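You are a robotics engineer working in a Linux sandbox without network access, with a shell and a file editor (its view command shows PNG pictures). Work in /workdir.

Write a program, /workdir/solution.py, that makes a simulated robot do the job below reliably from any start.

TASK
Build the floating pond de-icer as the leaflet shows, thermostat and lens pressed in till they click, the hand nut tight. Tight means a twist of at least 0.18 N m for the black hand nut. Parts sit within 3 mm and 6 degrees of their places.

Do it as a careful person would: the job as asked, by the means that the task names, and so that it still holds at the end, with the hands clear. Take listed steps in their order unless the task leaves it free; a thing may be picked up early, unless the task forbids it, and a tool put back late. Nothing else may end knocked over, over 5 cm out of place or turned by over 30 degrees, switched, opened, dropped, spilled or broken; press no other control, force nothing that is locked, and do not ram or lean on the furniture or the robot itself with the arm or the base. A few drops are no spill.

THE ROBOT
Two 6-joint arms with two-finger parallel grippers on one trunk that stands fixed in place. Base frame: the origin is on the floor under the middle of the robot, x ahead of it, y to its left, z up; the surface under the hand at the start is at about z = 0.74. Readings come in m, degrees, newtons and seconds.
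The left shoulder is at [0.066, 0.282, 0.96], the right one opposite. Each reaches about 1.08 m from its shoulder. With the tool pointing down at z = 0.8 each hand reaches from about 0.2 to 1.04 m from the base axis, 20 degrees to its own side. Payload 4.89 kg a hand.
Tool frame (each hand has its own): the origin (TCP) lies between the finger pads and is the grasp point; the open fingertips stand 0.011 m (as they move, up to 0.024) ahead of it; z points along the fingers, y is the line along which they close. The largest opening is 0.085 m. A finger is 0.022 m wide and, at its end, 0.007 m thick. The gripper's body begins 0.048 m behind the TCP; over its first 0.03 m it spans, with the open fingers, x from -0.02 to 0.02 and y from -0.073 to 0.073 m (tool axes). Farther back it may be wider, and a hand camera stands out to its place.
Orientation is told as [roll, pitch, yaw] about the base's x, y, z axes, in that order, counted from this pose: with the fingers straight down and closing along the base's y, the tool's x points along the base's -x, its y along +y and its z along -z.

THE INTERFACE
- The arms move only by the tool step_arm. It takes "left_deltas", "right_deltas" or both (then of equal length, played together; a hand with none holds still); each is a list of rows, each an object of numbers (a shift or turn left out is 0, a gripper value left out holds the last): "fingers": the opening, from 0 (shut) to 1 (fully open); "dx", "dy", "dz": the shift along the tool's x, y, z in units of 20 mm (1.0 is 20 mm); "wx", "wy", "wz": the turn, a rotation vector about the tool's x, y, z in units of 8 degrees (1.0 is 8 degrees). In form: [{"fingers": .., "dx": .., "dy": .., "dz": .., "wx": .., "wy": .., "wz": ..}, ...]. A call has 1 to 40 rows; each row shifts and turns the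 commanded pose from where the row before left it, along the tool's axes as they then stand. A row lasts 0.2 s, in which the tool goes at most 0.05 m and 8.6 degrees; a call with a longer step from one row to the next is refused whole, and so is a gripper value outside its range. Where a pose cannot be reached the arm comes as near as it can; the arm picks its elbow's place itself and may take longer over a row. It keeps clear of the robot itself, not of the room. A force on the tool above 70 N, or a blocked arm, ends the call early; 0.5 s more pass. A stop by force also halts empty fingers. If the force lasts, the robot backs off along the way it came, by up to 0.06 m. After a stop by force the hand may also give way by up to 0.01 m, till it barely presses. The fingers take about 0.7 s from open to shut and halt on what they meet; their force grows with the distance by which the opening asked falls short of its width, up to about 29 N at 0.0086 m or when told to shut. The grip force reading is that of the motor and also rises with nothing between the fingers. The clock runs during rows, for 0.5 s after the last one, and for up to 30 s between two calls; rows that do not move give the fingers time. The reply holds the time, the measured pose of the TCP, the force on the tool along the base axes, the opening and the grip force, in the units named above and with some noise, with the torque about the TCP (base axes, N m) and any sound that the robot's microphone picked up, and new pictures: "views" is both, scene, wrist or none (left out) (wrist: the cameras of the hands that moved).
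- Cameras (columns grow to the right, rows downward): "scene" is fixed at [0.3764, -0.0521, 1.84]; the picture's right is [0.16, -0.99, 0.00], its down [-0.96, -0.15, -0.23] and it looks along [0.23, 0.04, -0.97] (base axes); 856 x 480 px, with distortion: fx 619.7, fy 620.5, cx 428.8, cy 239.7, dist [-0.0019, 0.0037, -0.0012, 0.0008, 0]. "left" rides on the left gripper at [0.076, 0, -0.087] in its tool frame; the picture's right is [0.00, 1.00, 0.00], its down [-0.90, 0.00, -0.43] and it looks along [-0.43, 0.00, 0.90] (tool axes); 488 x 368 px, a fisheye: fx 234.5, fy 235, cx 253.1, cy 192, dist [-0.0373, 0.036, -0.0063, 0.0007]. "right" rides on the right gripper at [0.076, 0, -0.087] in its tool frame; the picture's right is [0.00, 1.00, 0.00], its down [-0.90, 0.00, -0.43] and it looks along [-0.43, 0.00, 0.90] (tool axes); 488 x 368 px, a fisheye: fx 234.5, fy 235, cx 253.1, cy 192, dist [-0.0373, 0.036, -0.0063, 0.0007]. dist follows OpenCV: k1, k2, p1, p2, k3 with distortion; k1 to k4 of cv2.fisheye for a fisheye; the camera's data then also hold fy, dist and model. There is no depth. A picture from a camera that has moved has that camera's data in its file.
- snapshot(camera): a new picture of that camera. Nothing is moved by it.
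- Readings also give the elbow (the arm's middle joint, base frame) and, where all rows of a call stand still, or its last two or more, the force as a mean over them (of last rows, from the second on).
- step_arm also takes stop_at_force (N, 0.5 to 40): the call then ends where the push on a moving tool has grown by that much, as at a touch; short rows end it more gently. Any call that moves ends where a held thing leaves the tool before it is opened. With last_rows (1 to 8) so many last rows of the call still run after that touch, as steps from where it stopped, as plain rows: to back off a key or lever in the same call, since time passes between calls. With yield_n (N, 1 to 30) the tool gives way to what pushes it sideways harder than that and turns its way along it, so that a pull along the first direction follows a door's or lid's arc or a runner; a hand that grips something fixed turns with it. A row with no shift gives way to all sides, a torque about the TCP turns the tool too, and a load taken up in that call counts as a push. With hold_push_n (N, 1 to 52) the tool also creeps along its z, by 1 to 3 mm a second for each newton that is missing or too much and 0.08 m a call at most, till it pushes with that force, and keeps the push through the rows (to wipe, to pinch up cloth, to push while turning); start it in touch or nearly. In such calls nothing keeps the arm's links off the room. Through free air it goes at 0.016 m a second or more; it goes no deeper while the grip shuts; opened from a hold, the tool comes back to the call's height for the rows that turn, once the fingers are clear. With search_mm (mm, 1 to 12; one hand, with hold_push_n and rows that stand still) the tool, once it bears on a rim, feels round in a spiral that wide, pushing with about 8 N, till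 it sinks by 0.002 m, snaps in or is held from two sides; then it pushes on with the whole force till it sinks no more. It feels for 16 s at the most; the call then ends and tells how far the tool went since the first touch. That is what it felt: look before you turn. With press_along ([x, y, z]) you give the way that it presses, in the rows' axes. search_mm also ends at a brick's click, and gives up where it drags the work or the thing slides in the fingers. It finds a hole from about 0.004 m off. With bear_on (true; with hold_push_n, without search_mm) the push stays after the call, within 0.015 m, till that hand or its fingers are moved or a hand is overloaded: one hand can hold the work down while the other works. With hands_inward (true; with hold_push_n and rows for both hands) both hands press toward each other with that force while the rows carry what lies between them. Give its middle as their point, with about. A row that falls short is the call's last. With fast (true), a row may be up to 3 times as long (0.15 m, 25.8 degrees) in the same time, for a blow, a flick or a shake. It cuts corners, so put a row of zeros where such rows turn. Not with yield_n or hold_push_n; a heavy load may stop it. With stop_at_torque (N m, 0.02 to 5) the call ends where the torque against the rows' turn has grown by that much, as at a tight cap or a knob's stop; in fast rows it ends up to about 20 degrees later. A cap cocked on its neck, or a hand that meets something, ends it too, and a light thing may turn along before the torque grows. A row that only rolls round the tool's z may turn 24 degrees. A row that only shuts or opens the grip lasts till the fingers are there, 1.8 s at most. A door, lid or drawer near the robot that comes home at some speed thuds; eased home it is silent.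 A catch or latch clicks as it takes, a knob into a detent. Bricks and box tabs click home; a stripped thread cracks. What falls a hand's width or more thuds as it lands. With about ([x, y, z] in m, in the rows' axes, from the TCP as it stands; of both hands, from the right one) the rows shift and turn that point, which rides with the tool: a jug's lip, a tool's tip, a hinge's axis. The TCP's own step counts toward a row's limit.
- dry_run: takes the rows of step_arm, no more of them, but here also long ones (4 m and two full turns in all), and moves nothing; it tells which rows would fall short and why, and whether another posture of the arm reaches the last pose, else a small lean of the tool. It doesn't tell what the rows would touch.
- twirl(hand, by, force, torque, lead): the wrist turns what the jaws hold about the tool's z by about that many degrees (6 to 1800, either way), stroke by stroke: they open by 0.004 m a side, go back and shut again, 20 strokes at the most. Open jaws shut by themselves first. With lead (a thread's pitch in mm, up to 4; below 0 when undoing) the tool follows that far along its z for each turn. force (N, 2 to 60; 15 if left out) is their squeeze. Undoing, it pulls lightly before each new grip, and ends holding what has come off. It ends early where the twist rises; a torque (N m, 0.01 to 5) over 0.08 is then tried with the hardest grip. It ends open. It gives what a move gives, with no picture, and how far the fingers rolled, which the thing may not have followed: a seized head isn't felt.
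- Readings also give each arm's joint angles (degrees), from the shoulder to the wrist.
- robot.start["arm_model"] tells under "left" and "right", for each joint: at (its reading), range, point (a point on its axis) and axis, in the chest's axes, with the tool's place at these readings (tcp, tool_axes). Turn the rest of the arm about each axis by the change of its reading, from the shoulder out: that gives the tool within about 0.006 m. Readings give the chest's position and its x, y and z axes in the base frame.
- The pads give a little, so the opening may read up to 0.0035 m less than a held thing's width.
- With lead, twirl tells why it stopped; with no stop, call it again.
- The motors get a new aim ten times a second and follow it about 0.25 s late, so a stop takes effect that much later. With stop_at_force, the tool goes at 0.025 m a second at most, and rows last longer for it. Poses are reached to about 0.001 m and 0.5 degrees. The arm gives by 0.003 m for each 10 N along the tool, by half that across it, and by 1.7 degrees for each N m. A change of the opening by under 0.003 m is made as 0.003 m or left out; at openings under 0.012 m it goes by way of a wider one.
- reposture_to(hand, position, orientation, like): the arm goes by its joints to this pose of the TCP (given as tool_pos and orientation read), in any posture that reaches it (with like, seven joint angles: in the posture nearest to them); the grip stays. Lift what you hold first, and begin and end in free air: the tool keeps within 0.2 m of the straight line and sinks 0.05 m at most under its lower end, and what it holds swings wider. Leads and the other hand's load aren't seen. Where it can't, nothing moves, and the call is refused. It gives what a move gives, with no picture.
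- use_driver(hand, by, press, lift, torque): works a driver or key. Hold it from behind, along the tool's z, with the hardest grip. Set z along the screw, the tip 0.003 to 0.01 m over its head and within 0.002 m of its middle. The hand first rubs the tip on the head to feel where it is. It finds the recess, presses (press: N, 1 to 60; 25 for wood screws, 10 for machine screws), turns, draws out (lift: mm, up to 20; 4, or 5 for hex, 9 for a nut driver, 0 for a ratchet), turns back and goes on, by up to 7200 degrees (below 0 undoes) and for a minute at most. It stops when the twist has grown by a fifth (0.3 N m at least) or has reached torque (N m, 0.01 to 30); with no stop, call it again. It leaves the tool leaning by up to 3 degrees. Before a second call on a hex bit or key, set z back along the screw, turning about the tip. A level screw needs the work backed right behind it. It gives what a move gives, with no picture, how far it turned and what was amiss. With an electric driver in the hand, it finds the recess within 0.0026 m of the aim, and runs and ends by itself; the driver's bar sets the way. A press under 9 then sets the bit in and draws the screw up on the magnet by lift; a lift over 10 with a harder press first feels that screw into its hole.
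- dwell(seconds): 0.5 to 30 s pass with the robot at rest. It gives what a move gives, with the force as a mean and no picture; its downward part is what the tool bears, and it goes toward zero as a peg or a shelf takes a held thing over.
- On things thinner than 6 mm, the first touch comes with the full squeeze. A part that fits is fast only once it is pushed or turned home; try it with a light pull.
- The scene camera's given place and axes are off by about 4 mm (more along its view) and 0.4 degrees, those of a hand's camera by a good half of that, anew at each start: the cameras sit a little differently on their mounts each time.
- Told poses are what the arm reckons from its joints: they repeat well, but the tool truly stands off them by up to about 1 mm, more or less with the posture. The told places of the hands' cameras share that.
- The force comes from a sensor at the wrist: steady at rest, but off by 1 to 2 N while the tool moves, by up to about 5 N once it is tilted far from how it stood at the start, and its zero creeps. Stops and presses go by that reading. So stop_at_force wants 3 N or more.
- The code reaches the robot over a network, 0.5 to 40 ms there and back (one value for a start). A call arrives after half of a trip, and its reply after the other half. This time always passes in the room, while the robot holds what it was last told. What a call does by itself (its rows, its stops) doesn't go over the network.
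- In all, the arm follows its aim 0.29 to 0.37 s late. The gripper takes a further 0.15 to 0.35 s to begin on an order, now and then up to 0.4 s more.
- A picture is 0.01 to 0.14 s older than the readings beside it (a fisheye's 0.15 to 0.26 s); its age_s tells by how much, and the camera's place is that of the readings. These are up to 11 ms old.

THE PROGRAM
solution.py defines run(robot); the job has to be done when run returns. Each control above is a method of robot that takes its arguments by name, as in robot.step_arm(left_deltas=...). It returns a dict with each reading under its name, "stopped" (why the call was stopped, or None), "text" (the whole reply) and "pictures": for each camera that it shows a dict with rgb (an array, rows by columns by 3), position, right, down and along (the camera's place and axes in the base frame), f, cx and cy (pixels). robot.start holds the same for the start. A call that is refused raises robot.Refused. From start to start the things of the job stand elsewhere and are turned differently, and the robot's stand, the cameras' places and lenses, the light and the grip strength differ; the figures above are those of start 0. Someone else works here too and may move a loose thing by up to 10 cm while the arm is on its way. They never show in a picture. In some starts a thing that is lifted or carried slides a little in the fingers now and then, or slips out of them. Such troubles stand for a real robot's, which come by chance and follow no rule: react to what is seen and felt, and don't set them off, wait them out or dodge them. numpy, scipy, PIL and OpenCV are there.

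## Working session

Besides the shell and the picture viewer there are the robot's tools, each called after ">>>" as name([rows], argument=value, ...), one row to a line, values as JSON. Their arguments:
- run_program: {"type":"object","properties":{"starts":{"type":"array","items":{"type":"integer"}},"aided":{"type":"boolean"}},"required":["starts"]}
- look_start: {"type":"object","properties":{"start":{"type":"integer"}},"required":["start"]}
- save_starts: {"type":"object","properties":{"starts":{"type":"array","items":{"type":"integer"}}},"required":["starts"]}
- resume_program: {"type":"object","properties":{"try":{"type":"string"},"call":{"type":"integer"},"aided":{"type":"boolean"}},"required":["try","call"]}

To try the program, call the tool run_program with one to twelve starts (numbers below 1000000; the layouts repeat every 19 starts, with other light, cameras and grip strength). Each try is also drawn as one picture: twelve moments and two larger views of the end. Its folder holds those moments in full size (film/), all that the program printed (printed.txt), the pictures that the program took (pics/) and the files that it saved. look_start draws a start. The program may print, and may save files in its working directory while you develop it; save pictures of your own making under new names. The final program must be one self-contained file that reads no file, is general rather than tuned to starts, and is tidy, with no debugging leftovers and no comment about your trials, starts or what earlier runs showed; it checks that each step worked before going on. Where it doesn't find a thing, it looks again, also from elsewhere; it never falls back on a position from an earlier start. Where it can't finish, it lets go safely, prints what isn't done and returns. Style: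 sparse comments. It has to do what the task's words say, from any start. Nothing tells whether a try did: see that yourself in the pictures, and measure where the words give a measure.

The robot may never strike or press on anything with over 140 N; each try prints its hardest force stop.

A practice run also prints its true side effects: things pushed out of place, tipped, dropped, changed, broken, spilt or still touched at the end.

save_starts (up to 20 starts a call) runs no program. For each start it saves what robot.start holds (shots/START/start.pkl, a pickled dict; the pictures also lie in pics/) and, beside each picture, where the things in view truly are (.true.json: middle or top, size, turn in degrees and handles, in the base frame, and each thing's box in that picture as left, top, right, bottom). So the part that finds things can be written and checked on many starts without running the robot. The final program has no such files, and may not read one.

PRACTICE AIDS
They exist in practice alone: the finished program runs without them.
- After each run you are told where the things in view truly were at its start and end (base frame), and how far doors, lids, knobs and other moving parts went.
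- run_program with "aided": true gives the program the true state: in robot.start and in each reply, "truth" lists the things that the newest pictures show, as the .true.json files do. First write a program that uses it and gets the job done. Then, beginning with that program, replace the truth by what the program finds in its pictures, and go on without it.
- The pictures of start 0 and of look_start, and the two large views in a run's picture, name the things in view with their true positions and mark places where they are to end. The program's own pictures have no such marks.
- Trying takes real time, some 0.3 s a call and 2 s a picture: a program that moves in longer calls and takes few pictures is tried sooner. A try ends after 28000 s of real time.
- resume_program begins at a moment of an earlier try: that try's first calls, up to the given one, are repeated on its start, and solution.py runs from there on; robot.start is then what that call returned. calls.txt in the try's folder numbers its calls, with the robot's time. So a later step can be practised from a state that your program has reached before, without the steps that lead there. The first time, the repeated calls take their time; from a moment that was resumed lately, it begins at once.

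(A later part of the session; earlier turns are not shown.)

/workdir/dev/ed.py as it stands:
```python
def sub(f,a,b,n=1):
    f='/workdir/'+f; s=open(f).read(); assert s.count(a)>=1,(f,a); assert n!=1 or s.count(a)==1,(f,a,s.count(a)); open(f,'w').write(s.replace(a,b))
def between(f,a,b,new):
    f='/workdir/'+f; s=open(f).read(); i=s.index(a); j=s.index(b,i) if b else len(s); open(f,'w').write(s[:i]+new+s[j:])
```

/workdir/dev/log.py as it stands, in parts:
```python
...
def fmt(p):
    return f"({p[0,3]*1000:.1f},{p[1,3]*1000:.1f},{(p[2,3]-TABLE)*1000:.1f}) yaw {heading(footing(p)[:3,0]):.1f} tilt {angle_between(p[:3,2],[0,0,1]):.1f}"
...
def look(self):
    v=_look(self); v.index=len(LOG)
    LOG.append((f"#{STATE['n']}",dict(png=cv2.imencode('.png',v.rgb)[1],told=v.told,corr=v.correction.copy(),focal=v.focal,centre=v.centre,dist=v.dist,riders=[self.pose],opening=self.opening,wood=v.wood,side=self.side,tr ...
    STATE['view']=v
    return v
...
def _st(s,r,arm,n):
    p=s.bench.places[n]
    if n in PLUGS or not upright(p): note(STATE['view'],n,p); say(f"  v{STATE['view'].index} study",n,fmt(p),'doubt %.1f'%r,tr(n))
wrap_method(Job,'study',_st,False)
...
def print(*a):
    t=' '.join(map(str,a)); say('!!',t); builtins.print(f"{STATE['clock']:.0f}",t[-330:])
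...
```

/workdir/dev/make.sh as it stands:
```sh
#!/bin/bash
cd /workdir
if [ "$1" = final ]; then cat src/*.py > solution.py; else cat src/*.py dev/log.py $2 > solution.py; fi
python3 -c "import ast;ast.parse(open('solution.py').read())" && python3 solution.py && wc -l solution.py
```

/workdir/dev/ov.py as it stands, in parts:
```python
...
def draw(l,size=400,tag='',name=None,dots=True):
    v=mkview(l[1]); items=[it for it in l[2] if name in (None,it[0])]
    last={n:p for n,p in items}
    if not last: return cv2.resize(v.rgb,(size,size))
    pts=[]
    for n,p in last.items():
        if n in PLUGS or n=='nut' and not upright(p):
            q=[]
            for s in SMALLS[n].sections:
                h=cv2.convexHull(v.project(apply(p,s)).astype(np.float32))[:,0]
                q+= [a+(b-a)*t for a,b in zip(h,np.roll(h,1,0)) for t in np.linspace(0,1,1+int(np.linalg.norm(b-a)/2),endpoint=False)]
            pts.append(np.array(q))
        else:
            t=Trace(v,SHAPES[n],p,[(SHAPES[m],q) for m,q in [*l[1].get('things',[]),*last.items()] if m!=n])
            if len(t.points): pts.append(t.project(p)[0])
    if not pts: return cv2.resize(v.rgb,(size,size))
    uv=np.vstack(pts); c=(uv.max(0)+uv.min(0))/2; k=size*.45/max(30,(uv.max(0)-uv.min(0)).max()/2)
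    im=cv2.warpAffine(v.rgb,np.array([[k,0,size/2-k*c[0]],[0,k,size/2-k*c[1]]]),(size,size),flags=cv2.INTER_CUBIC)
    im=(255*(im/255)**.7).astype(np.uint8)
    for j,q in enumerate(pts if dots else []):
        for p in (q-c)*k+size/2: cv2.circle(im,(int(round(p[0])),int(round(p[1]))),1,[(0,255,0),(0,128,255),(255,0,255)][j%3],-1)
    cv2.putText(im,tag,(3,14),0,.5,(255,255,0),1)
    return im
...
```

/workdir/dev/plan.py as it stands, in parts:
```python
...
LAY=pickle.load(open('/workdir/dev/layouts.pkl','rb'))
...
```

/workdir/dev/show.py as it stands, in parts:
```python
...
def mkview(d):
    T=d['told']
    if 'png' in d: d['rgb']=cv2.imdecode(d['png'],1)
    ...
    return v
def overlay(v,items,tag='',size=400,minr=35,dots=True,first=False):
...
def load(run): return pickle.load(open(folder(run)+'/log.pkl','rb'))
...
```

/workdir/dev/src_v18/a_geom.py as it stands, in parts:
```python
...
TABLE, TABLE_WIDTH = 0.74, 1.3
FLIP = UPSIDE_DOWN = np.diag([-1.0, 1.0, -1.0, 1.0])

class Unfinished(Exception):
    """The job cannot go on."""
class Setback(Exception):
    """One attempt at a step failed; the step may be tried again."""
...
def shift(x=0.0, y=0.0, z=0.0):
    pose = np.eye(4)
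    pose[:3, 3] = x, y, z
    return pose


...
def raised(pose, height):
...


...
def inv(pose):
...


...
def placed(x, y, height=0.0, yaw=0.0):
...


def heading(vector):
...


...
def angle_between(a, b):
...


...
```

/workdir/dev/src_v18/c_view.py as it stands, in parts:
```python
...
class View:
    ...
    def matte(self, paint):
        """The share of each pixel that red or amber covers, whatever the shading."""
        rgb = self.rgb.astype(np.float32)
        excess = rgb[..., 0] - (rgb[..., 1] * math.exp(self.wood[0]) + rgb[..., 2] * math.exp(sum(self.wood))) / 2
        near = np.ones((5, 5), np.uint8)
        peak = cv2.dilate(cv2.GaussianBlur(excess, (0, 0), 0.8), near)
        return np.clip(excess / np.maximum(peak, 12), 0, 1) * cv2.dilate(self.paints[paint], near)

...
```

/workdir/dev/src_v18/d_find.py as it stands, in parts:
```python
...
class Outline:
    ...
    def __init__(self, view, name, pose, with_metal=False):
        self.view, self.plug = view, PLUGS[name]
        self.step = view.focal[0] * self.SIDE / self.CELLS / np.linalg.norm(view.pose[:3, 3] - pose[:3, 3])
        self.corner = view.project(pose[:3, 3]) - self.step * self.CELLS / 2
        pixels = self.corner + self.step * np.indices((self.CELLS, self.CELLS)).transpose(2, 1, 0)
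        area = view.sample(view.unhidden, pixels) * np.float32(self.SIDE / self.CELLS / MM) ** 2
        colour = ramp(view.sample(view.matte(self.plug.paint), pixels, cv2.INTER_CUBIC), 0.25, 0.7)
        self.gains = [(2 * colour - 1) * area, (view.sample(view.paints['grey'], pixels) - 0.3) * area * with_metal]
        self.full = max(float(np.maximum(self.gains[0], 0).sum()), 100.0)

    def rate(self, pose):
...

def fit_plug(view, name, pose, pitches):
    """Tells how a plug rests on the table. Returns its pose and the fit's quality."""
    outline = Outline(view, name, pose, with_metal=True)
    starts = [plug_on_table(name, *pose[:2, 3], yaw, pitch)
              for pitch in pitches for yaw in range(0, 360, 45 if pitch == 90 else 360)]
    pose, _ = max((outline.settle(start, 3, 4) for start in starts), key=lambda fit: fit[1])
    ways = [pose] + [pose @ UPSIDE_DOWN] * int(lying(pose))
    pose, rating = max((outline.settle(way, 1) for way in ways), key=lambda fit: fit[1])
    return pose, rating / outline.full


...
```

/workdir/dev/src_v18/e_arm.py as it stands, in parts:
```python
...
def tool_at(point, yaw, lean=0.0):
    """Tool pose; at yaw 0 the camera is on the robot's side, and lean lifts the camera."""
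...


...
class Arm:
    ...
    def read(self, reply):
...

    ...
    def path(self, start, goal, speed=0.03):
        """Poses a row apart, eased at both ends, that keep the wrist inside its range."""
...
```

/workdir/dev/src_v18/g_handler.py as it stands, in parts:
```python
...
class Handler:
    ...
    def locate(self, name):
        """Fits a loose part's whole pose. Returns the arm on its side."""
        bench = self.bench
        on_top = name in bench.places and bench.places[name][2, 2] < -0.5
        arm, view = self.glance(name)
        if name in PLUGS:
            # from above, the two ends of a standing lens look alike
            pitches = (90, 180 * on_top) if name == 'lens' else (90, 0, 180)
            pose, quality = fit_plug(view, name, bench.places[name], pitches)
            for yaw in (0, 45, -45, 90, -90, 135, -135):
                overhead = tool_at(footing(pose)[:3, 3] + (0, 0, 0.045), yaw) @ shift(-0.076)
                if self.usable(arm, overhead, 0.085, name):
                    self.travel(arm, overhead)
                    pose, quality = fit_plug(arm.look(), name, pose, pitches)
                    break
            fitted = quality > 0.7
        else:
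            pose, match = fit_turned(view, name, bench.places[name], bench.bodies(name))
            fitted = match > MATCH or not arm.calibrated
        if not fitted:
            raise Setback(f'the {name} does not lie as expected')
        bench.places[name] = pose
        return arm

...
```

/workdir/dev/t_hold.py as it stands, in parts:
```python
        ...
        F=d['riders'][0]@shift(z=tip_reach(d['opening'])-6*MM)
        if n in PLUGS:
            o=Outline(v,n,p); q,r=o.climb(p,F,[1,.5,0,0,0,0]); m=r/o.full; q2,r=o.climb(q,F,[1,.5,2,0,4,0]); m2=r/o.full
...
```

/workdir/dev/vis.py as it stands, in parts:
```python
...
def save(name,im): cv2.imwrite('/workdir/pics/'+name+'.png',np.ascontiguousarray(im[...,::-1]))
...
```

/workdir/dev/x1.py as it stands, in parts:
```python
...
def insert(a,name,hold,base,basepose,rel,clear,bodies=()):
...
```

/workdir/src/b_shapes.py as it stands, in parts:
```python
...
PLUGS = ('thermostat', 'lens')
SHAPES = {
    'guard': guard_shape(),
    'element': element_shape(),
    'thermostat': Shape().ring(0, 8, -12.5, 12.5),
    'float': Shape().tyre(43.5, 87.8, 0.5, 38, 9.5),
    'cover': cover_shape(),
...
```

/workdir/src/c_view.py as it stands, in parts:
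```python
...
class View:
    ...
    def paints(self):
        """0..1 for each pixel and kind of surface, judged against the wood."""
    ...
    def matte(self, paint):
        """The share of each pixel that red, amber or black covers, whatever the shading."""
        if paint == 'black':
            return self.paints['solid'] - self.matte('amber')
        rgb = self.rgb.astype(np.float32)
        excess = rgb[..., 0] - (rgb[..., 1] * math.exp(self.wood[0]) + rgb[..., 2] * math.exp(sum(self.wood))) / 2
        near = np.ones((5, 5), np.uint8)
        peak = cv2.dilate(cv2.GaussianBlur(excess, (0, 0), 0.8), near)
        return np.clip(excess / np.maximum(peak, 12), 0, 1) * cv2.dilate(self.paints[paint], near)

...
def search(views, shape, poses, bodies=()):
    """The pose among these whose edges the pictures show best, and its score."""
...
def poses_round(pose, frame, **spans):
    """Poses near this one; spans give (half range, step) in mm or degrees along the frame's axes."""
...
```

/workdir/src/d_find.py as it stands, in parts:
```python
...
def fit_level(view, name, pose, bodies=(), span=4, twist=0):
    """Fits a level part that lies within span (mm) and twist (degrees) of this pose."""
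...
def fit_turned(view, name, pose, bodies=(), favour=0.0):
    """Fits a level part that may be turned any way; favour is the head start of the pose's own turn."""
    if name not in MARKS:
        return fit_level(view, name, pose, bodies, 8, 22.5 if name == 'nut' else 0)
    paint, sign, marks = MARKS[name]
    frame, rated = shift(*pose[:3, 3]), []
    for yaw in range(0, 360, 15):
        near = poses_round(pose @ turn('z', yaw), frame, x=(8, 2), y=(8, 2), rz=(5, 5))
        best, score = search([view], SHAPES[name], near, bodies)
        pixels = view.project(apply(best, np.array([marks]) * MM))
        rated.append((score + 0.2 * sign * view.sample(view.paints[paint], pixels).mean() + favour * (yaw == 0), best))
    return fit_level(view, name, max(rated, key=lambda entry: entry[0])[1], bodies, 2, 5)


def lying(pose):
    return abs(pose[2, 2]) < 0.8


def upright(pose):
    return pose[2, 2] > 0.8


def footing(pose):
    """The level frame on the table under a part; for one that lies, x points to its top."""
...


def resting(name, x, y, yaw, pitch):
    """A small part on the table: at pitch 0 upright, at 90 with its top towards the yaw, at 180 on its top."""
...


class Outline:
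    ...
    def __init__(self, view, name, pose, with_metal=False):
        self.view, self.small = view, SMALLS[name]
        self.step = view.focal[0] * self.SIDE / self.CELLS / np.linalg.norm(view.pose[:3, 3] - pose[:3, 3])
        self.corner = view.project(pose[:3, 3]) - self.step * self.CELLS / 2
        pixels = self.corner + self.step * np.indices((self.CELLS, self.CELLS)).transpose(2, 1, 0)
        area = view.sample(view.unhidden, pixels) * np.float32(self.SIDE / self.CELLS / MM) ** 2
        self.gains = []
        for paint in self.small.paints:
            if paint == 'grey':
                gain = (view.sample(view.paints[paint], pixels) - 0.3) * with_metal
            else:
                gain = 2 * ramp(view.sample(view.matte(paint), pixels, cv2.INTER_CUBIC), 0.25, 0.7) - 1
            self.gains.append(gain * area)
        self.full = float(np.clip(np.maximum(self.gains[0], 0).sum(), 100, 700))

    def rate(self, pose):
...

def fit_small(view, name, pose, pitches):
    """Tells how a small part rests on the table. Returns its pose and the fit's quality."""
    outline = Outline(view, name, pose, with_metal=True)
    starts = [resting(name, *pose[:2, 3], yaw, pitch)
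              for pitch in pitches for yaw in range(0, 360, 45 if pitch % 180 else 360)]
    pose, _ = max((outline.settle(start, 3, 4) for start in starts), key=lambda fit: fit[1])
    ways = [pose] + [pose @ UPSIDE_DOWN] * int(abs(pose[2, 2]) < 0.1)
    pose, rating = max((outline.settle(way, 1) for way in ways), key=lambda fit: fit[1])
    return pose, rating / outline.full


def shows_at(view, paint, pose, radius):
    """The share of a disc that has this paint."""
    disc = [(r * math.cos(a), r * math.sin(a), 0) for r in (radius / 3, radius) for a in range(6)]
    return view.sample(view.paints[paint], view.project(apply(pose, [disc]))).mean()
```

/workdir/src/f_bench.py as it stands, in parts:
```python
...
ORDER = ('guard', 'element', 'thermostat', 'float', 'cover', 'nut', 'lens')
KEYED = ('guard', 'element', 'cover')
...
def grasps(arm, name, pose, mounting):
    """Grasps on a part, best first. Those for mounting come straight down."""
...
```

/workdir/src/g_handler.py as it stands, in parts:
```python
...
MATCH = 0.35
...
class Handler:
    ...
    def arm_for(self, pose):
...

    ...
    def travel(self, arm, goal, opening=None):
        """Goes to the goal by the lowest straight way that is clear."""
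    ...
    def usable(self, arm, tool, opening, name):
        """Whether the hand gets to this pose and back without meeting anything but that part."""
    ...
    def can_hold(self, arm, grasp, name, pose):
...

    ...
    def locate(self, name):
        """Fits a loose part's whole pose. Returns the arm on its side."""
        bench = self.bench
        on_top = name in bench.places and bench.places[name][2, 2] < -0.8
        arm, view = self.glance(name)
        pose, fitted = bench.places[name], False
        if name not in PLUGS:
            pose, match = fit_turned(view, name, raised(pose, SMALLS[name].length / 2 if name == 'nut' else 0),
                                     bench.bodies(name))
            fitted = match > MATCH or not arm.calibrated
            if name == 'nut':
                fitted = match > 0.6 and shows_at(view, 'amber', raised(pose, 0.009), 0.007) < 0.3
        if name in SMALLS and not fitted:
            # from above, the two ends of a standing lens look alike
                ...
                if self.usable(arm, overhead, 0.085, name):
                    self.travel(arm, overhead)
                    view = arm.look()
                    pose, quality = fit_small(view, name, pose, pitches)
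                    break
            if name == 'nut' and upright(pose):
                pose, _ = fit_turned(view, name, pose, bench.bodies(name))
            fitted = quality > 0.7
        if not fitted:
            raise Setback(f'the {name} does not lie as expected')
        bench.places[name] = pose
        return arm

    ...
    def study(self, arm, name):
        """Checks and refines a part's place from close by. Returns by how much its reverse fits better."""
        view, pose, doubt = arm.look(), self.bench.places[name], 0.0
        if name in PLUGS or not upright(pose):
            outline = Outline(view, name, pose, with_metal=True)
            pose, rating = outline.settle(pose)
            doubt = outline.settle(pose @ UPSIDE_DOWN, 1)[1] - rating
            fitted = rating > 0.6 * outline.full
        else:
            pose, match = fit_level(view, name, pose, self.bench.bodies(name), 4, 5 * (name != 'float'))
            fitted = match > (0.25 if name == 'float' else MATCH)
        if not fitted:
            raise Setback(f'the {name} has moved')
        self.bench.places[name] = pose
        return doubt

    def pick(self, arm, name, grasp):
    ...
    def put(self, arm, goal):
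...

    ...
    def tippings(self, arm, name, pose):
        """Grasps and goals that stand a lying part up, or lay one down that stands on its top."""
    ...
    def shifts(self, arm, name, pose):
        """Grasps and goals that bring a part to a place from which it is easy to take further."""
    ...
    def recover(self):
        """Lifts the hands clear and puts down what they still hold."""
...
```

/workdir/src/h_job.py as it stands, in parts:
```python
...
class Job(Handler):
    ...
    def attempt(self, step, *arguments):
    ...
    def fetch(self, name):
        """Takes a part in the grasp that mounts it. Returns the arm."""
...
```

```bash
cd /workdir && cat > /tmp/e1.py <<'E'
exec(open('dev/ed.py').read())
sub('src/c_view.py','''        """The share of each pixel that red, amber or black covers, whatever the shading."""
        if paint == 'black':
            return self.paints['solid'] - self.matte('amber')
''','''        """The share of each pixel that red or amber covers, whatever the shading."""
''')
sub('src/d_find.py',"""        self.full = float(np.clip(np.maximum(self.gains[0], 0).sum(), 100, 700))
""","""        self.full = max(float(np.maximum(self.gains[0], 0).sum()), 100.0)
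""")
sub('src/d_find.py',"""        return fit_level(view, name, pose, bodies, 8, 22.5 if name == 'nut' else 0)
""","""        return fit_level(view, name, pose, bodies, 8)
""")
sub('src/d_find.py','''def fit_small(view, name, pose, pitches):
    """Tells how a small part rests on the table. Returns its pose and the fit's quality."""
''','''def fit_plug(view, name, pose, pitches):
    """Tells how a plug rests on the table. Returns its pose and the fit's quality."""
''')
sub('src/d_find.py','''def shows_at(''','''def fit_nut(view, pose, bodies):
    """Fits the nut upright, leaning on its rim, on its side or on its top."""
    brass = shows_at(view, 'amber', raised(footing(pose), 0.019), 0.006) > 0.5
    starts = [resting('nut', *pose[:2, 3], yaw, pitch) for pitch in ((90, 180) if brass else (0, 35, 90))
              for yaw in range(0, 360 if pitch % 180 else 45, 15)]
    fits = (search([view], SHAPES['nut'], poses_round(start, footing(start), x=(8, 1), y=(8, 1), rz=(5, 5)), bodies)
            for start in starts)
    return fit_level(view, 'nut', max(fits, key=lambda fit: fit[1])[0], bodies, 2, 5)


def shows_at(''')
between('src/g_handler.py',"        pose, fitted = bench.places[name], False","        if not fitted:\n            raise Setback(f'the {name} does not lie","""        pose = bench.places[name]
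        if name in PLUGS:
            pitches = (90, 180 * on_top) if name == 'lens' else (90, 0, 180)  # from above, a lens's ends look alike
            pose, quality = fit_plug(view, name, pose, pitches)
            for yaw in (0, 45, -45, 90, -90, 135, -135):
                overhead = tool_at(footing(pose)[:3, 3] + (0, 0, 0.045), yaw) @ shift(-0.076)
                if self.usable(arm, overhead, 0.085, name):
                    self.travel(arm, overhead)
                    pose, quality = fit_plug(arm.look(), name, pose, pitches)
                    break
            fitted = quality > 0.7
        else:
            bodies = bench.bodies(name)
            pose, match = fit_nut(view, pose, bodies) if name == 'nut' else fit_turned(view, name, pose, bodies)
            fitted = match > MATCH or not arm.calibrated
""")
sub('src/g_handler.py',"        if name in PLUGS or not upright(pose):\n            outline","        if name in PLUGS:\n            outline")
sub('dev/log.py','fit_small','fit_plug',0)
sub('dev/log.py',"if n in PLUGS or not upright(p): note","if n in PLUGS: note")
sub('dev/ov.py',"if n in PLUGS or n=='nut' and not upright(p):","if n in PLUGS:")
E
python3 /tmp/e1.py; cat > /tmp/t8.py <<'E'
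import sys,time; sys.path.insert(0,'/workdir/dev')
from show import *
ims=[]
for run in ('19:57','19:59','19:63','19:64'):
    L=load(run); P=None
    for i,l in enumerate(L[:47]):
        if not(l[2] and l[2][0][0]=='nut') or l[1]['load']: continue
        v=mkview(l[1]); t=l[1]['truth']['nut']
        if l[1]['opening']>.08:
            if l[1]['riders'][0][2,3]<TABLE+.1: continue
            P,m=fit_nut(v,placed(*np.add(t['centre'][:2],(.002,-.001))),()); k='glance'
        else:
            P,m=fit_level(v,'nut',P,(),4,5); k='  study'; ims.append(overlay(v,[('nut',P)],f'{run} {i}',200))
        print(run,i,k,t['tilt'],f'{angle_between(P[:3,2],[0,0,1]):.0f} m {m:.2f} yaw {heading(footing(P)[:3,0]):.0f}',np.round((P[:2,3]-t['centre'][:2])*1000,1))
save('a',grid_(ims,8))
E
python3 /tmp/t8.py
```

```text
19:57 16 glance 0 0 m 0.83 yaw 8 [-0.7  0.1]
19:57 17   study 0 0 m 0.49 yaw 11 [-2.5 -2.6]
19:57 18   study 0 0 m 0.38 yaw 10 [-3.8 -2.7]
19:57 19 glance 90 90 m 0.64 yaw -136 [ 0.  -0.9]
19:57 21 glance 90 90 m 0.59 yaw -135 [ 0.2 -0.8]
19:57 23   study 90 90 m 0.47 yaw -143 [-0.3 -2.9]
19:57 24   study 90 90 m 0.32 yaw -139 [-0.5 -3. ]
19:57 25 glance 0 0 m 0.68 yaw -1 [-0.6 -0.1]
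19:57 26   study 0 0 m 0.44 yaw -2 [-2.3 -3.1]
19:57 27   study 0 0 m 0.59 yaw -0 [-4.6 -4.1]
19:57 28 glance 90 90 m 0.65 yaw -136 [ 0.1 -1.2]
19:57 30   study 90 90 m 0.48 yaw -129 [-0.3  0.3]
19:57 31   study 90 90 m 0.47 yaw -129 [1.2 1. ]
19:57 32 glance 90 90 m 0.53 yaw -52 [-0.4  0.1]
19:57 34   study 90 90 m 0.41 yaw -53 [ 1.6 -1.3]
19:57 35   study 90 90 m 0.35 yaw -55 [-0.4 -0.5]
19:57 36 glance 0 0 m 0.68 yaw -7 [ 0.7 -0.3]
19:57 37   study 0 0 m 0.45 yaw -8 [-0.9 -3.5]
19:57 38   study 0 0 m 0.48 yaw -9 [-0.4 -4.5]
19:57 43 glance 90 90 m 0.80 yaw -89 [-0.4  0.3]
19:57 45   study 90 90 m 0.47 yaw -82 [-0.9 -1.8]
19:57 46   study 90 90 m 0.35 yaw -83 [-0.4 -0.9]
19:59 16 glance 0 0 m 0.71 yaw 11 [-0.4 -0.9]
19:59 17   study 0 0 m 0.44 yaw 16 [ 0.2 -1.5]
19:59 18   study 0 0 m 0.64 yaw 15 [ 0.8 -3.3]
19:59 19 glance 90 90 m 0.63 yaw -45 [-1.1 -0.6]
19:59 21   study 90 90 m 0.46 yaw -48 [-0.3 -1. ]
19:59 22   study 90 90 m 0.44 yaw -50 [-0.2 -1. ]
19:59 23 glance 0 0 m 0.79 yaw -6 [-0.8  0. ]
19:59 24   study 0 0 m 0.55 yaw -4 [-1.9 -1.9]
19:59 25   study 0 0 m 0.64 yaw -7 [-4.2 -3.7]
19:59 26 glance 90 90 m 0.74 yaw -89 [-1.6 -0.4]
19:59 28   study 90 90 m 0.47 yaw -86 [-2.1 -1.5]
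19:59 29   study 90 90 m 0.45 yaw -86 [-1.8 -1.1]
19:59 30 glance 0 0 m 0.79 yaw -5 [-1.3 -0.6]
19:59 31   study 0 0 m 0.50 yaw -8 [-2.2 -2.5]
19:59 32   study 0 0 m 0.63 yaw -11 [-3.9 -3.4]
19:59 37 glance 0 0 m 0.83 yaw 1 [-0.3 -0.6]
19:59 38   study 0 0 m 0.52 yaw 0 [ 0.2 -1.1]
19:59 39   study 0 0 m 0.51 yaw 0 [-0.4 -1. ]
19:63 16 glance 0 0 m 0.80 yaw -7 [ 0.7 -0. ]
19:63 17   study 0 0 m 0.46 yaw -7 [-1.3 -1.8]
19:63 18   study 0 0 m 0.61 yaw -8 [-1.7 -0.4]
19:63 19 glance 90 90 m 0.79 yaw -90 [ 0.9 -1.2]
19:63 21   study 90 90 m 0.52 yaw -96 [ 1.2 -2. ]
19:63 22   study 90 90 m 0.49 yaw -92 [ 0.3 -1.4]
19:63 23 glance 0 0 m 0.77 yaw 2 [ 1.2 -0.1]
19:63 24   study 0 0 m 0.51 yaw 0 [-0.5 -2.1]
19:63 25   study 0 0 m 0.57 yaw 5 [-0.7  0.2]
19:63 26 glance 90 90 m 0.76 yaw -90 [ 0.7 -0.5]
19:63 28   study 90 90 m 0.49 yaw -85 [ 0.5 -1.8]
19:63 29   study 90 90 m 0.53 yaw -86 [ 0.3 -1.3]
19:63 30 glance 0 0 m 0.79 yaw -2 [ 0.9 -0.9]
19:63 31   study 0 0 m 0.46 yaw -6 [-1.3 -1.4]
19:63 32   study 0 0 m 0.57 yaw -4 [-1.7 -1.6]
19:63 37 glance 90 90 m 0.82 yaw -90 [-0.  -0.2]
19:63 39   study 90 90 m 0.54 yaw -97 [ 1.7 -1.5]
19:63 40   study 90 90 m 0.47 yaw -96 [ 0.4 -0.5]
19:63 41 glance 0 0 m 0.81 yaw 1 [ 1.  -1.2]
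19:63 42   study 0 0 m 0.53 yaw -0 [ 1.5 -1. ]
19:63 43   study 0 0 m 0.42 yaw 2 [ 1.6 -1.2]
19:64 16 glance 0 0 m 0.71 yaw 6 [-0.4 -0.4]
19:64 17   study 0 0 m 0.45 yaw 6 [-1.8 -2.1]
19:64 18   study 0 0 m 0.63 yaw 9 [-3.3 -1.9]
19:64 19 glance 90 90 m 0.72 yaw -91 [ 0.2 -0.1]
19:64 21   study 90 90 m 0.39 yaw -90 [-0.1 -1.6]
19:64 22   study 90 90 m 0.37 yaw -89 [-0.6 -0.8]
19:64 23 glance 0 0 m 0.60 yaw -0 [ 0.2 -0.1]
19:64 24   study 0 0 m 0.40 yaw -4 [-2.  -1.4]
19:64 25   study 0 0 m 0.58 yaw -2 [-2.3 -0.9]
19:64 26 glance 90 90 m 0.80 yaw -90 [-0.4  0.1]
19:64 28   study 90 90 m 0.48 yaw -97 [ 0.1 -1. ]
19:64 29   study 90 90 m 0.35 yaw -95 [-0.4 -0.6]
19:64 30 glance 0 0 m 0.65 yaw -1 [-0.3  0.1]
19:64 31   study 0 0 m 0.31 yaw -3 [-2. -1.]
19:64 32   study 0 0 m 0.65 yaw -3 [-3.3 -2.6]
19:64 37 glance 36 35 m 0.51 yaw 90 [-0.3 -0.9]
19:64 39   study 36 35 m 0.53 yaw 93 [0.6 0.6]
19:64 40 glance 36 35 m 0.50 yaw 90 [ 0.1 -1.1]
19:64 42   study 36 35 m 0.44 yaw 90 [1.3 2. ]
19:64 43 glance 36 35 m 0.51 yaw 88 [-0.2 -1. ]
19:64 45   study 36 35 m 0.48 yaw 95 [0.4 0.9]
19:64 46   study 36 35 m 0.44 yaw 87 [-0.3  0.1]
```

```bash
cd /workdir && cat > /tmp/e1.py <<'E'
exec(open('dev/ed.py').read())
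sub('src/d_find.py',"abs(pose[2, 2]) < 0.8","abs(pose[2, 2]) < 0.9")
sub('src/d_find.py',"return pose[2, 2] > 0.8","return pose[2, 2] > 0.9")
sub('src/g_handler.py',"bench.places[name][2, 2] < -0.8","bench.places[name][2, 2] < -0.9")
sub('src/g_handler.py',"fitted = match > (0.25 if name == 'float' else MATCH)","fitted = match > (MATCH if name in KEYED else 0.25)")
E
python3 /tmp/e1.py; cat > dev/h_flip.py <<'E'
def build(self):
    self.attempt(self.survey, ORDER); self.attempt(self.set_out); self.attempt(self.settle_in)
    def force(pitch):
        for _ in range(6):
            arm=self.locate('nut'); pose=self.bench.places['nut']
            if abs(angle_between(pose[:3,2],[0,0,1])-pitch)<10: return
            fake=pose@UPSIDE_DOWN if lying(pose) and pitch==180 else pose
            self.mounting_grasp=lambda *a:True
            g,goal=next(itertools.chain(self.tippings(arm,'nut',fake),self.shifts(arm,'nut',fake))); del self.mounting_grasp
            if fake is not pose: g=g._replace(hold=g.hold@UPSIDE_DOWN); goal=goal@UPSIDE_DOWN
            if pitch==35: goal=resting('nut',*goal[:2,3],heading(goal[:3,2]),35)@inv(resting('nut',*goal[:2,3],heading(goal[:3,2]),90))@goal
            self.pick(arm,'nut',g); self.put(arm,goal)
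    for pitch in (35,180):
        self.attempt(force,pitch)
        print('FORCED', fmt(self.bench.places['nut']))
        del self.bench.places['nut']
        arm=self.attempt(self.fetch,'nut')
        print('FETCHED'); self.attempt(self.fit_hold,arm,arm.look()); self.recover()
Job.build=build
E
dev/make.sh log dev/h_flip.py
```

```text
1847 solution.py
```

>>> run_program(starts=[57,59,63,64], aided=true)

```text
start 57: the program ran to its end; ended at 351 s after 156 calls; force stops 0; side effects: none; picture: runs/020_start57/film.png
truly, at the start (base frame, m): slotted heater guard middle [0.576, -0.025, 0.79], turned 28.0 degrees; heating element middle [0.593, -0.237, 0.774], turned 156.0 degrees; ring float middle [0.636, 0.197, 0.759], turned -177.0 degrees; teal cover middle [0.878, -0.359, 0.748], turned -72.0 degrees; red thermostat middle [0.711, -0.357, 0.748], turned 24.0 degrees; black hand nut middle [0.624, -0.45, 0.749], turned 122.0 degrees; amber lens middle [0.792, 0.228, 0.748], turned 64.0 degrees
truly, at the end (base frame, m): slotted heater guard middle [0.56, -0.019, 0.79], turned -80.0 degrees; heating element middle [0.593, -0.237, 0.774], turned 156.0 degrees; ring float middle [0.636, 0.197, 0.759], turned -177.0 degrees; teal cover middle [0.878, -0.359, 0.748], turned -72.0 degrees; red thermostat middle [0.711, -0.357, 0.748], turned 24.0 degrees; black hand nut middle [0.457, -0.291, 0.756], turned 0.0 degrees; amber lens middle [0.792, 0.228, 0.748], turned 64.0 degrees
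233 FORCED (636.8,-406.2,13.0) yaw -84.0 tilt 35.0
299 FETCHED
351 "solution.py", line 1356, in attempt
    return step(*arguments)
  File "solution.py", line 1837, in force
    g,goal=next(itertools.chain(self.tippings(arm,'nut',fake),self.shifts(arm,'nut',fake))); del self.mounting_grasp
           ~~~~^^^^^^^^^^^^^^^^^^^^^^^^^^^^^^^^^^^^^^^^^^^^^^^^^^^^^^^^^^^^^^^^^^^^^^^^^^^^
StopIteration

END 351 s, cpu 23 calls 156 views 44

start 59: the program ran to its end; ended at 332 s after 143 calls; force stops 0; side effects: none; picture: runs/020_start59/film.png
truly, at the start (base frame, m): slotted heater guard middle [0.697, -0.023, 0.79], turned -122.0 degrees; heating element middle [0.824, -0.446, 0.774], turned -57.0 degrees; ring float middle [0.692, 0.221, 0.759], turned -67.0 degrees; teal cover middle [0.744, -0.23, 0.748], turned 98.0 degrees; red thermostat middle [0.91, -0.201, 0.748], turned 114.0 degrees; black hand nut middle [0.894, -0.038, 0.749], turned 124.0 degrees; amber lens middle [0.855, 0.037, 0.748], turned 7.0 degrees
truly, at the end (base frame, m): slotted heater guard middle [0.561, 0.0, 0.79], turned -89.0 degrees; heating element middle [0.824, -0.446, 0.774], turned -57.0 degrees; ring float middle [0.692, 0.221, 0.759], turned -67.0 degrees; teal cover middle [0.744, -0.23, 0.748], turned 98.0 degrees; red thermostat middle [0.91, -0.201, 0.748], turned 114.0 degrees; black hand nut middle [0.502, -0.252, 0.756], turned 179.0 degrees; amber lens middle [0.855, 0.037, 0.748], turned 7.0 degrees
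207 FORCED (491.3,-220.3,13.0) yaw -91.0 tilt 35.0
278 FETCHED
332 "solution.py", line 1356, in attempt
    return step(*arguments)
  File "solution.py", line 1837, in force
    g,goal=next(itertools.chain(self.tippings(arm,'nut',fake),self.shifts(arm,'nut',fake))); del self.mounting_grasp
           ~~~~^^^^^^^^^^^^^^^^^^^^^^^^^^^^^^^^^^^^^^^^^^^^^^^^^^^^^^^^^^^^^^^^^^^^^^^^^^^^
StopIteration

END 332 s, cpu 22 calls 143 views 41

start 63: the program ran to its end; ended at 254 s after 114 calls; force stops 0; side effects: none; picture: runs/020_start63/film.png
truly, at the start (base frame, m): slotted heater guard middle [0.828, 0.095, 0.79], turned -92.0 degrees; heating element middle [0.667, -0.071, 0.774], turned -115.0 degrees; ring float middle [0.766, 0.297, 0.759], turned -81.0 degrees; teal cover middle [0.838, -0.097, 0.748], turned -110.0 degrees; red thermostat middle [0.617, 0.077, 0.748], turned -88.0 degrees; black hand nut middle [0.761, -0.213, 0.749], turned 15.0 degrees; amber lens middle [0.708, 0.138, 0.748], turned -14.0 degrees
truly, at the end (base frame, m): slotted heater guard middle [0.501, -0.021, 0.79], turned -91.0 degrees; heating element middle [0.667, -0.071, 0.774], turned -115.0 degrees; ring float middle [0.766, 0.297, 0.759], turned -81.0 degrees; teal cover middle [0.838, -0.097, 0.748], turned -110.0 degrees; red thermostat middle [0.617, 0.077, 0.748], turned -88.0 degrees; black hand nut middle [0.498, -0.25, 0.756], turned 180.0 degrees; amber lens middle [0.708, 0.138, 0.748], turned -14.0 degrees
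131 FORCED (762.3,-210.1,13.0) yaw -93.5 tilt 35.0
200 FETCHED
254 "solution.py", line 1356, in attempt
    return step(*arguments)
  File "solution.py", line 1837, in force
    g,goal=next(itertools.chain(self.tippings(arm,'nut',fake),self.shifts(arm,'nut',fake))); del self.mounting_grasp
           ~~~~^^^^^^^^^^^^^^^^^^^^^^^^^^^^^^^^^^^^^^^^^^^^^^^^^^^^^^^^^^^^^^^^^^^^^^^^^^^^
StopIteration

END 254 s, cpu 18 calls 114 views 35

start 64: the program ran to its end; ended at 258 s after 116 calls; force stops 0; side effects: none; picture: runs/020_start64/film.png
truly, at the start (base frame, m): slotted heater guard middle [0.75, 0.069, 0.79], turned -85.0 degrees; heating element middle [0.557, -0.027, 0.774], turned 12.0 degrees; ring float middle [0.597, 0.314, 0.759], turned -119.0 degrees; teal cover middle [0.773, -0.104, 0.748], turned -166.0 degrees; red thermostat middle [0.707, -0.206, 0.748], turned -11.0 degrees; black hand nut middle [0.599, -0.178, 0.749], turned 118.0 degrees; amber lens middle [0.758, 0.287, 0.748], turned -152.0 degrees; leaflet middle [0.969, 0.022, 0.873], turned -86.0 degrees
truly, at the end (base frame, m): slotted heater guard middle [0.46, 0.141, 0.79], turned -91.0 degrees; heating element middle [0.557, -0.027, 0.774], turned 12.0 degrees; ring float middle [0.597, 0.314, 0.759], turned -119.0 degrees; teal cover middle [0.773, -0.104, 0.748], turned -166.0 degrees; red thermostat middle [0.707, -0.206, 0.748], turned -11.0 degrees; black hand nut middle [0.498, -0.25, 0.756], turned 180.0 degrees; amber lens middle [0.758, 0.287, 0.748], turned -152.0 degrees
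134 FORCED (599.2,-174.1,13.0) yaw -87.5 tilt 35.0
204 FETCHED
258 "solution.py", line 1356, in attempt
    return step(*arguments)
  File "solution.py", line 1837, in force
    g,goal=next(itertools.chain(self.tippings(arm,'nut',fake),self.shifts(arm,'nut',fake))); del self.mounting_grasp
           ~~~~^^^^^^^^^^^^^^^^^^^^^^^^^^^^^^^^^^^^^^^^^^^^^^^^^^^^^^^^^^^^^^^^^^^^^^^^^^^^
StopIteration

END 258 s, cpu 19 calls 116 views 36
```

```bash
cd /workdir && cat > /tmp/e1.py <<'E'
exec(open('dev/ed.py').read())
sub('src/a_geom.py',"FLIP = UPSIDE_DOWN = np.diag([-1.0, 1.0, -1.0, 1.0])","FLIP, UPSIDE_DOWN = np.diag([-1.0, 1.0, -1.0, 1.0]), np.diag([1.0, -1.0, -1.0, 1.0])")
sub('dev/h_flip.py',"for pitch in (35,180):","for pitch in (180,):")
E
python3 /tmp/e1.py; grep -n "UPSIDE_DOWN" src/*.py; dev/make.sh log dev/h_flip.py; cat dev/plan.py | head -50
```

```text
src/a_geom.py:14:FLIP, UPSIDE_DOWN = np.diag([-1.0, 1.0, -1.0, 1.0]), np.diag([1.0, -1.0, -1.0, 1.0])
src/d_find.py:189:    ways = [pose] + [pose @ UPSIDE_DOWN] * int(abs(pose[2, 2]) < 0.1)
src/g_handler.py:156:            doubt = outline.settle(pose @ UPSIDE_DOWN, 1)[1] - rating
src/g_handler.py:174:            places[name] = places[name] @ UPSIDE_DOWN
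1847 solution.py
import sys,time; sys.path.insert(0,'/workdir/dev')
from show import *
LAY=pickle.load(open('/workdir/dev/layouts.pkl','rb'))
class R:
    Refused=KeyError
    start=pickle.load(open('/workdir/shots/0/start.pkl','rb'))
rng=np.random.default_rng(int(sys.argv[1]) if len(sys.argv)>1 else 0)
def simulate(L,jitter):
    j=Job(R); b=j.bench; b.leaflet=L['leaflet']; b.low=L['low']; b.high=np.array([b.leaflet[0,3]+.19,b.low[1]+1.3]); j.arms[0].wall=b.high[1]
    for n in ORDER:
        t=L['T'][n]; c=t['centre']
        b.places[n]=resting(n,*c[:2],t['yaw'],90) if n in PLUGS else placed(*c[:2],.0095*(n=='nut'),t['yaw']+90)
    if jitter:
        n=rng.choice(ORDER); p=b.places[n]
        for _ in range(200):
            a=rng.uniform(0,6.28); q=shift(*p[:3,3]+rng.uniform(.03,.1)*np.array([np.cos(a),np.sin(a),0]))@turn('z',rng.uniform(0,360))@shift(*-p[:3,3])@p
            x,y,_=apply(inv(b.leaflet),q[:3,3])
            if all(apart(q,o)>radius_of(n)+radius_of(m)+.01 for m,o in b.things(n)) and (x<-radius_of(n)-.01 or abs(y)>.22+radius_of(n)) and (q[:2,3]>b.low+.08).all() and (q[:2,3]<b.high-.05).all(): b.places[n]=q; break
    log=[]
    j.locate=lambda n:j.arm_for(b.places[n])
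    def pick(arm,n,g):
        t=g.tool(b.places[n]); arm.load=n; arm.grasp=g; log.append(f"{n[:2]}{angle_between(t[:3,2],[0,0,-1]):.0f}"); j.last=b.places.pop(n)
    def put(arm,goal): b.places[arm.load]=goal; arm.load=None; log[-1]+='>(%.2f,%.2f)'%tuple(goal[:2,3])
    j.pick,j.put=pick,put
    try:
        j.relocate(j.locate('guard'),'guard'); b.work=b.places.pop('guard'); b.built.append('guard')
        for n in ORDER[1:]:
            arm=j.fetch(n); t=j.aim_at_seat(arm)
            if not arm.reaches(t): log.append('SEAT!')
            arm.load=None; b.built.append(n)
    except (Unfinished,Setback) as e: log.append('FAIL '+str(e)+str(np.round(b.places[n][:2,3],2))+' leaf'+str(np.round(b.leaflet[:2,3],2)))
    return ' '.join(log)
if __name__=='__main__':
  for k,L in sorted(LAY.items()):
    if len(sys.argv)==1: t=time.time(); print(k,simulate(L,False),'%.1fs'%(time.time()-t))
    else:
        for _ in range(int(sys.argv[2])):
            r=simulate(L,True)
            if 'FAIL' in r or '!' in r: print(k,r)
```

>>> run_program(starts=[57,59,63,64], aided=true)

```text
start 57: the program ran to its end; ended at 330 s after 141 calls; force stops 0; side effects: none; picture: runs/021_start57/film.png
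truly, at the start (base frame, m): slotted heater guard middle [0.576, -0.025, 0.79], turned 28.0 degrees; heating element middle [0.593, -0.237, 0.774], turned 156.0 degrees; ring float middle [0.636, 0.197, 0.759], turned -177.0 degrees; teal cover middle [0.878, -0.359, 0.748], turned -72.0 degrees; red thermostat middle [0.711, -0.357, 0.748], turned 24.0 degrees; black hand nut middle [0.624, -0.45, 0.749], turned 122.0 degrees; amber lens middle [0.792, 0.228, 0.748], turned 64.0 degrees
truly, at the end (base frame, m): slotted heater guard middle [0.561, -0.02, 0.79], turned -91.0 degrees; heating element middle [0.593, -0.237, 0.774], turned 156.0 degrees; ring float middle [0.636, 0.197, 0.759], turned -177.0 degrees; teal cover middle [0.878, -0.359, 0.748], turned -72.0 degrees; red thermostat middle [0.711, -0.357, 0.748], turned 24.0 degrees; black hand nut middle [0.458, -0.29, 0.749], turned -65.0 degrees; amber lens middle [0.792, 0.228, 0.748], turned 64.0 degrees
171 FORCED (623.9,-448.4,9.5) yaw 179.0 tilt 180.0
314 FETCHED
END 330 s, cpu 20 calls 141 views 40

start 59: the program ran to its end; ended at 180 s after 74 calls; force stops 0; side effects: none; picture: runs/021_start59/film.png
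truly, at the start (base frame, m): slotted heater guard middle [0.697, -0.023, 0.79], turned -122.0 degrees; heating element middle [0.824, -0.446, 0.774], turned -57.0 degrees; ring float middle [0.692, 0.221, 0.759], turned -67.0 degrees; teal cover middle [0.744, -0.23, 0.748], turned 98.0 degrees; red thermostat middle [0.91, -0.201, 0.748], turned 114.0 degrees; black hand nut middle [0.894, -0.038, 0.749], turned 124.0 degrees; amber lens middle [0.855, 0.037, 0.748], turned 7.0 degrees
truly, at the end (base frame, m): slotted heater guard middle [0.561, 0.001, 0.79], turned -90.0 degrees; heating element middle [0.824, -0.446, 0.774], turned -57.0 degrees; ring float middle [0.692, 0.221, 0.759], turned -67.0 degrees; teal cover middle [0.744, -0.23, 0.748], turned 98.0 degrees; red thermostat middle [0.91, -0.201, 0.748], turned 114.0 degrees; black hand nut middle [0.503, -0.25, 0.756], turned -137.0 degrees; amber lens middle [0.855, 0.037, 0.748], turned 7.0 degrees
180 "solution.py", line 1356, in attempt
    return step(*arguments)
  File "solution.py", line 1837, in force
    g,goal=next(itertools.chain(self.tippings(arm,'nut',fake),self.shifts(arm,'nut',fake))); del self.mounting_grasp
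           ~~~~^^^^^^^^^^^^^^^^^^^^^^^^^^^^^^^^^^^^^^^^^^^^^^^^^^^^^^^^^^^^^^^^^^^^^^^^^^^^
StopIteration

END 180 s, cpu 13 calls 74 views 23

start 63: the program ran to its end; ended at 358 s after 155 calls; force stops 0; side effects: none; picture: runs/021_start63/film.png
truly, at the start (base frame, m): slotted heater guard middle [0.828, 0.095, 0.79], turned -92.0 degrees; heating element middle [0.667, -0.071, 0.774], turned -115.0 degrees; ring float middle [0.766, 0.297, 0.759], turned -81.0 degrees; teal cover middle [0.838, -0.097, 0.748], turned -110.0 degrees; red thermostat middle [0.617, 0.077, 0.748], turned -88.0 degrees; black hand nut middle [0.761, -0.213, 0.749], turned 15.0 degrees; amber lens middle [0.708, 0.138, 0.748], turned -14.0 degrees
truly, at the end (base frame, m): slotted heater guard middle [0.501, -0.021, 0.79], turned -91.0 degrees; heating element middle [0.667, -0.071, 0.774], turned -115.0 degrees; ring float middle [0.766, 0.297, 0.759], turned -81.0 degrees; teal cover middle [0.838, -0.097, 0.748], turned -110.0 degrees; red thermostat middle [0.617, 0.077, 0.748], turned -88.0 degrees; black hand nut middle [0.498, -0.25, 0.749], turned 22.0 degrees; amber lens middle [0.708, 0.138, 0.748], turned -14.0 degrees
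204 FORCED (502.2,-251.6,9.5) yaw -143.6 tilt 180.0
343 FETCHED
END 358 s, cpu 22 calls 155 views 43

start 64: the program ran to its end; ended at 360 s after 155 calls; force stops 0; side effects: none; picture: runs/021_start64/film.png
truly, at the start (base frame, m): slotted heater guard middle [0.75, 0.069, 0.79], turned -85.0 degrees; heating element middle [0.557, -0.027, 0.774], turned 12.0 degrees; ring float middle [0.597, 0.314, 0.759], turned -119.0 degrees; teal cover middle [0.773, -0.104, 0.748], turned -166.0 degrees; red thermostat middle [0.707, -0.206, 0.748], turned -11.0 degrees; black hand nut middle [0.599, -0.178, 0.749], turned 118.0 degrees; amber lens middle [0.758, 0.287, 0.748], turned -152.0 degrees; leaflet middle [0.969, 0.022, 0.873], turned -86.0 degrees
truly, at the end (base frame, m): slotted heater guard middle [0.46, 0.141, 0.79], turned -91.0 degrees; heating element middle [0.557, -0.027, 0.774], turned 12.0 degrees; ring float middle [0.597, 0.314, 0.759], turned -119.0 degrees; teal cover middle [0.773, -0.104, 0.748], turned -166.0 degrees; red thermostat middle [0.707, -0.206, 0.748], turned -11.0 degrees; black hand nut middle [0.497, -0.25, 0.749], turned 112.0 degrees; amber lens middle [0.758, 0.287, 0.748], turned -152.0 degrees
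205 FORCED (498.5,-249.1,9.5) yaw 174.8 tilt 180.0
345 FETCHED
END 360 s, cpu 22 calls 155 views 43
```

```bash
cd /workdir && tail -12 runs/021_start59/trace.txt | cut -c1-170 | head -6; cat > dev/t_states.py <<'E'
import sys,time; sys.path.insert(0,'/workdir/dev'); sys.argv=sys.argv[:1]+['0']
from plan import *
def trial(L,name,pose):
    j=Job(R); b=j.bench; b.leaflet=L['leaflet']; b.low=L['low']; b.high=np.array([b.leaflet[0,3]+.19,b.low[1]+1.3]); j.arms[0].wall=b.high[1]
    for a in j.arms: a.calibrated=True
    b.work=placed(.56,0); b.built=list(ORDER[:ORDER.index(name)]); b.places[name]=pose
    log=[]
    j.locate=lambda n:j.arm_for(b.places[n])
    def pick(arm,n,g): arm.load=n; arm.grasp=g; b.places.pop(n)
    def put(arm,goal):
        p=angle_between(goal[:3,2],[0,0,1]); b.places[arm.load]=resting(arm.load,*goal[:2,3],heading(footing(goal)[:3,0]),round(p)); arm.load=None; log.append(1)
    def room(n): raise Unfinished('room')
    j.pick,j.put,j.make_room=pick,put,room
    try: j.fetch(name); return str(len(log))
    except (Unfinished,Setback) as e: return 'X'
L=LAY[2]
for name,pitch in (('nut',90),('nut',35),('nut',180),('lens',90),('thermostat',90),('thermostat',180)):
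    print(name,pitch)
    for xy in ((.5,-.25),(.4,-.15),(.4,.3),(.72,-.1),(.7,.3),(.85,-.3),(.6,-.45)):
        print('  ',xy,''.join(trial(L,name,resting(name,*xy,yaw,pitch)) for yaw in range(-180,180,20 if pitch<180 else 180)),flush=True)
E
time python3 dev/t_states.py
```

```text
    job.build()
    ~~~~~~~~~^^
  File "solution.py", line 1842, in build
    self.attempt(force,pitch)
    ~~~~~~~~~~~~^^^^^^^^^^^^^
  File "solution.py", line 1356, in attempt
nut 90
   (0.5, -0.25) 222211111111222122
   (0.4, -0.15) 222221111222221112
   (0.4, 0.3) 222111111111222222
   (0.72, -0.1) 222221112222222222
   (0.7, 0.3) 222211122222222222
   (0.85, -0.3) 222211222222221222
   (0.6, -0.45) 222111111111111222
nut 35
   (0.5, -0.25) 211111111111111111
   (0.4, -0.15) 121111111111111111
   (0.4, 0.3) 222222222222222222
   (0.72, -0.1) 121111111111111111
   (0.7, 0.3) 211111111111111111
   (0.85, -0.3) 211111111111111111
   (0.6, -0.45) 111111111111111112
nut 180
   (0.5, -0.25) 33
   (0.4, -0.15) 22
   (0.4, 0.3) 33
   (0.72, -0.1) 33
   (0.7, 0.3) 33
   (0.85, -0.3) 33
   (0.6, -0.45) 22
lens 90
   (0.5, -0.25) 222211111111222122
   (0.4, -0.15) 222221111222221112
   (0.4, 0.3) 222111111111222222
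   (0.72, -0.1) 222221112222222222
   (0.7, 0.3) 222211122222222222
   (0.85, -0.3) 222211222222221222
   (0.6, -0.45) 222111111111111222
thermostat 90
   (0.5, -0.25) 222211111111221122
   (0.4, -0.15) 222221111122211112
   (0.4, 0.3) 222111111111222222
   (0.72, -0.1) 222221112222221222
   (0.7, 0.3) 222211112222222222
   (0.85, -0.3) 222211222222221222
   (0.6, -0.45) 222111111111111222
thermostat 180
   (0.5, -0.25) 33
   (0.4, -0.15) 22
   (0.4, 0.3) 33
   (0.72, -0.1) 22
   (0.7, 0.3) 33
   (0.85, -0.3) 33
   (0.6, -0.45) 22
real	0m49.863s
user	0m49.963s
sys	0m0.044s
```

```bash
cd /workdir && grep -n "nut" runs/021_start59/trace.txt | cut -c1-170 | tail -8; cat > /tmp/t9.py <<'E'
import sys; sys.path.insert(0,'/workdir/dev'); sys.argv=sys.argv[:1]+['0']
from plan import *
L=LAY[2]; G=load('21:59'); l=G[-1]
j=Job(R); b=j.bench; b.leaflet=L['leaflet']; b.low=L['low']; b.high=np.array([b.leaflet[0,3]+.19,b.low[1]+1.3]); j.arms[0].wall=b.high[1]
b.places=dict(l[1]['things']); b.work=b.places.pop('guard'); b.built=['guard']; pose=l[2][-1][1]; print(pose.round(3))
arm=j.arms[1]
for p in (pose,pose@UPSIDE_DOWN):
    b.places['nut']=p
    print(len(list(j.tippings(arm,'nut',p))),len(list(itertools.islice(j.shifts(arm,'nut',p),5))), [j.can_hold(arm,g,'nut',p) for g in grasps(arm,'nut',p,False)][:12])
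E
python3 /tmp/t9.py
```

```text
30:  136.1 glance #58 nut
31:  141.4   v19 fit nut (499.3,-249.0,16.3) yaw -47.0 tilt 90.0 m 0.59 moved 0.8  | true (500,-248,16) yaw 134 tilt 90
32:  141.4 pick #60 right nut 
33:  148.2   v20 fit nut (500.2,-249.3,16.3) yaw -43.8 tilt 90.0 m 0.53 moved 0.9  | true (500,-248,16) yaw 134 tilt 90
34:  152.6   v21 fit nut (500.6,-249.6,16.3) yaw -43.5 tilt 90.0 m 0.49 moved 0.5  | true (500,-248,16) yaw 134 tilt 90
38:  172.5 glance #72 nut
39:  179.6   v22 fit nut (498.6,-248.9,13.0) yaw 148.1 tilt 35.0 m 0.46 moved 0.4  | true (503,-250,16) yaw -47 tilt 90
53:    g,goal=next(itertools.chain(self.tippings(arm,'nut',fake),self.shifts(arm,'nut',fake))); del self.mounting_grasp
[[-0.695 -0.528 -0.487  0.499]
 [ 0.433 -0.849  0.303 -0.249]
 [-0.574  0.     0.819  0.753]
 [ 0.     0.     0.     1.   ]]
50 5 [True, True, True, True, True, True, True, True, True, True, True, True]
0 0 [True, True, True, True, True, True, True, True, True, True, True, True]
```

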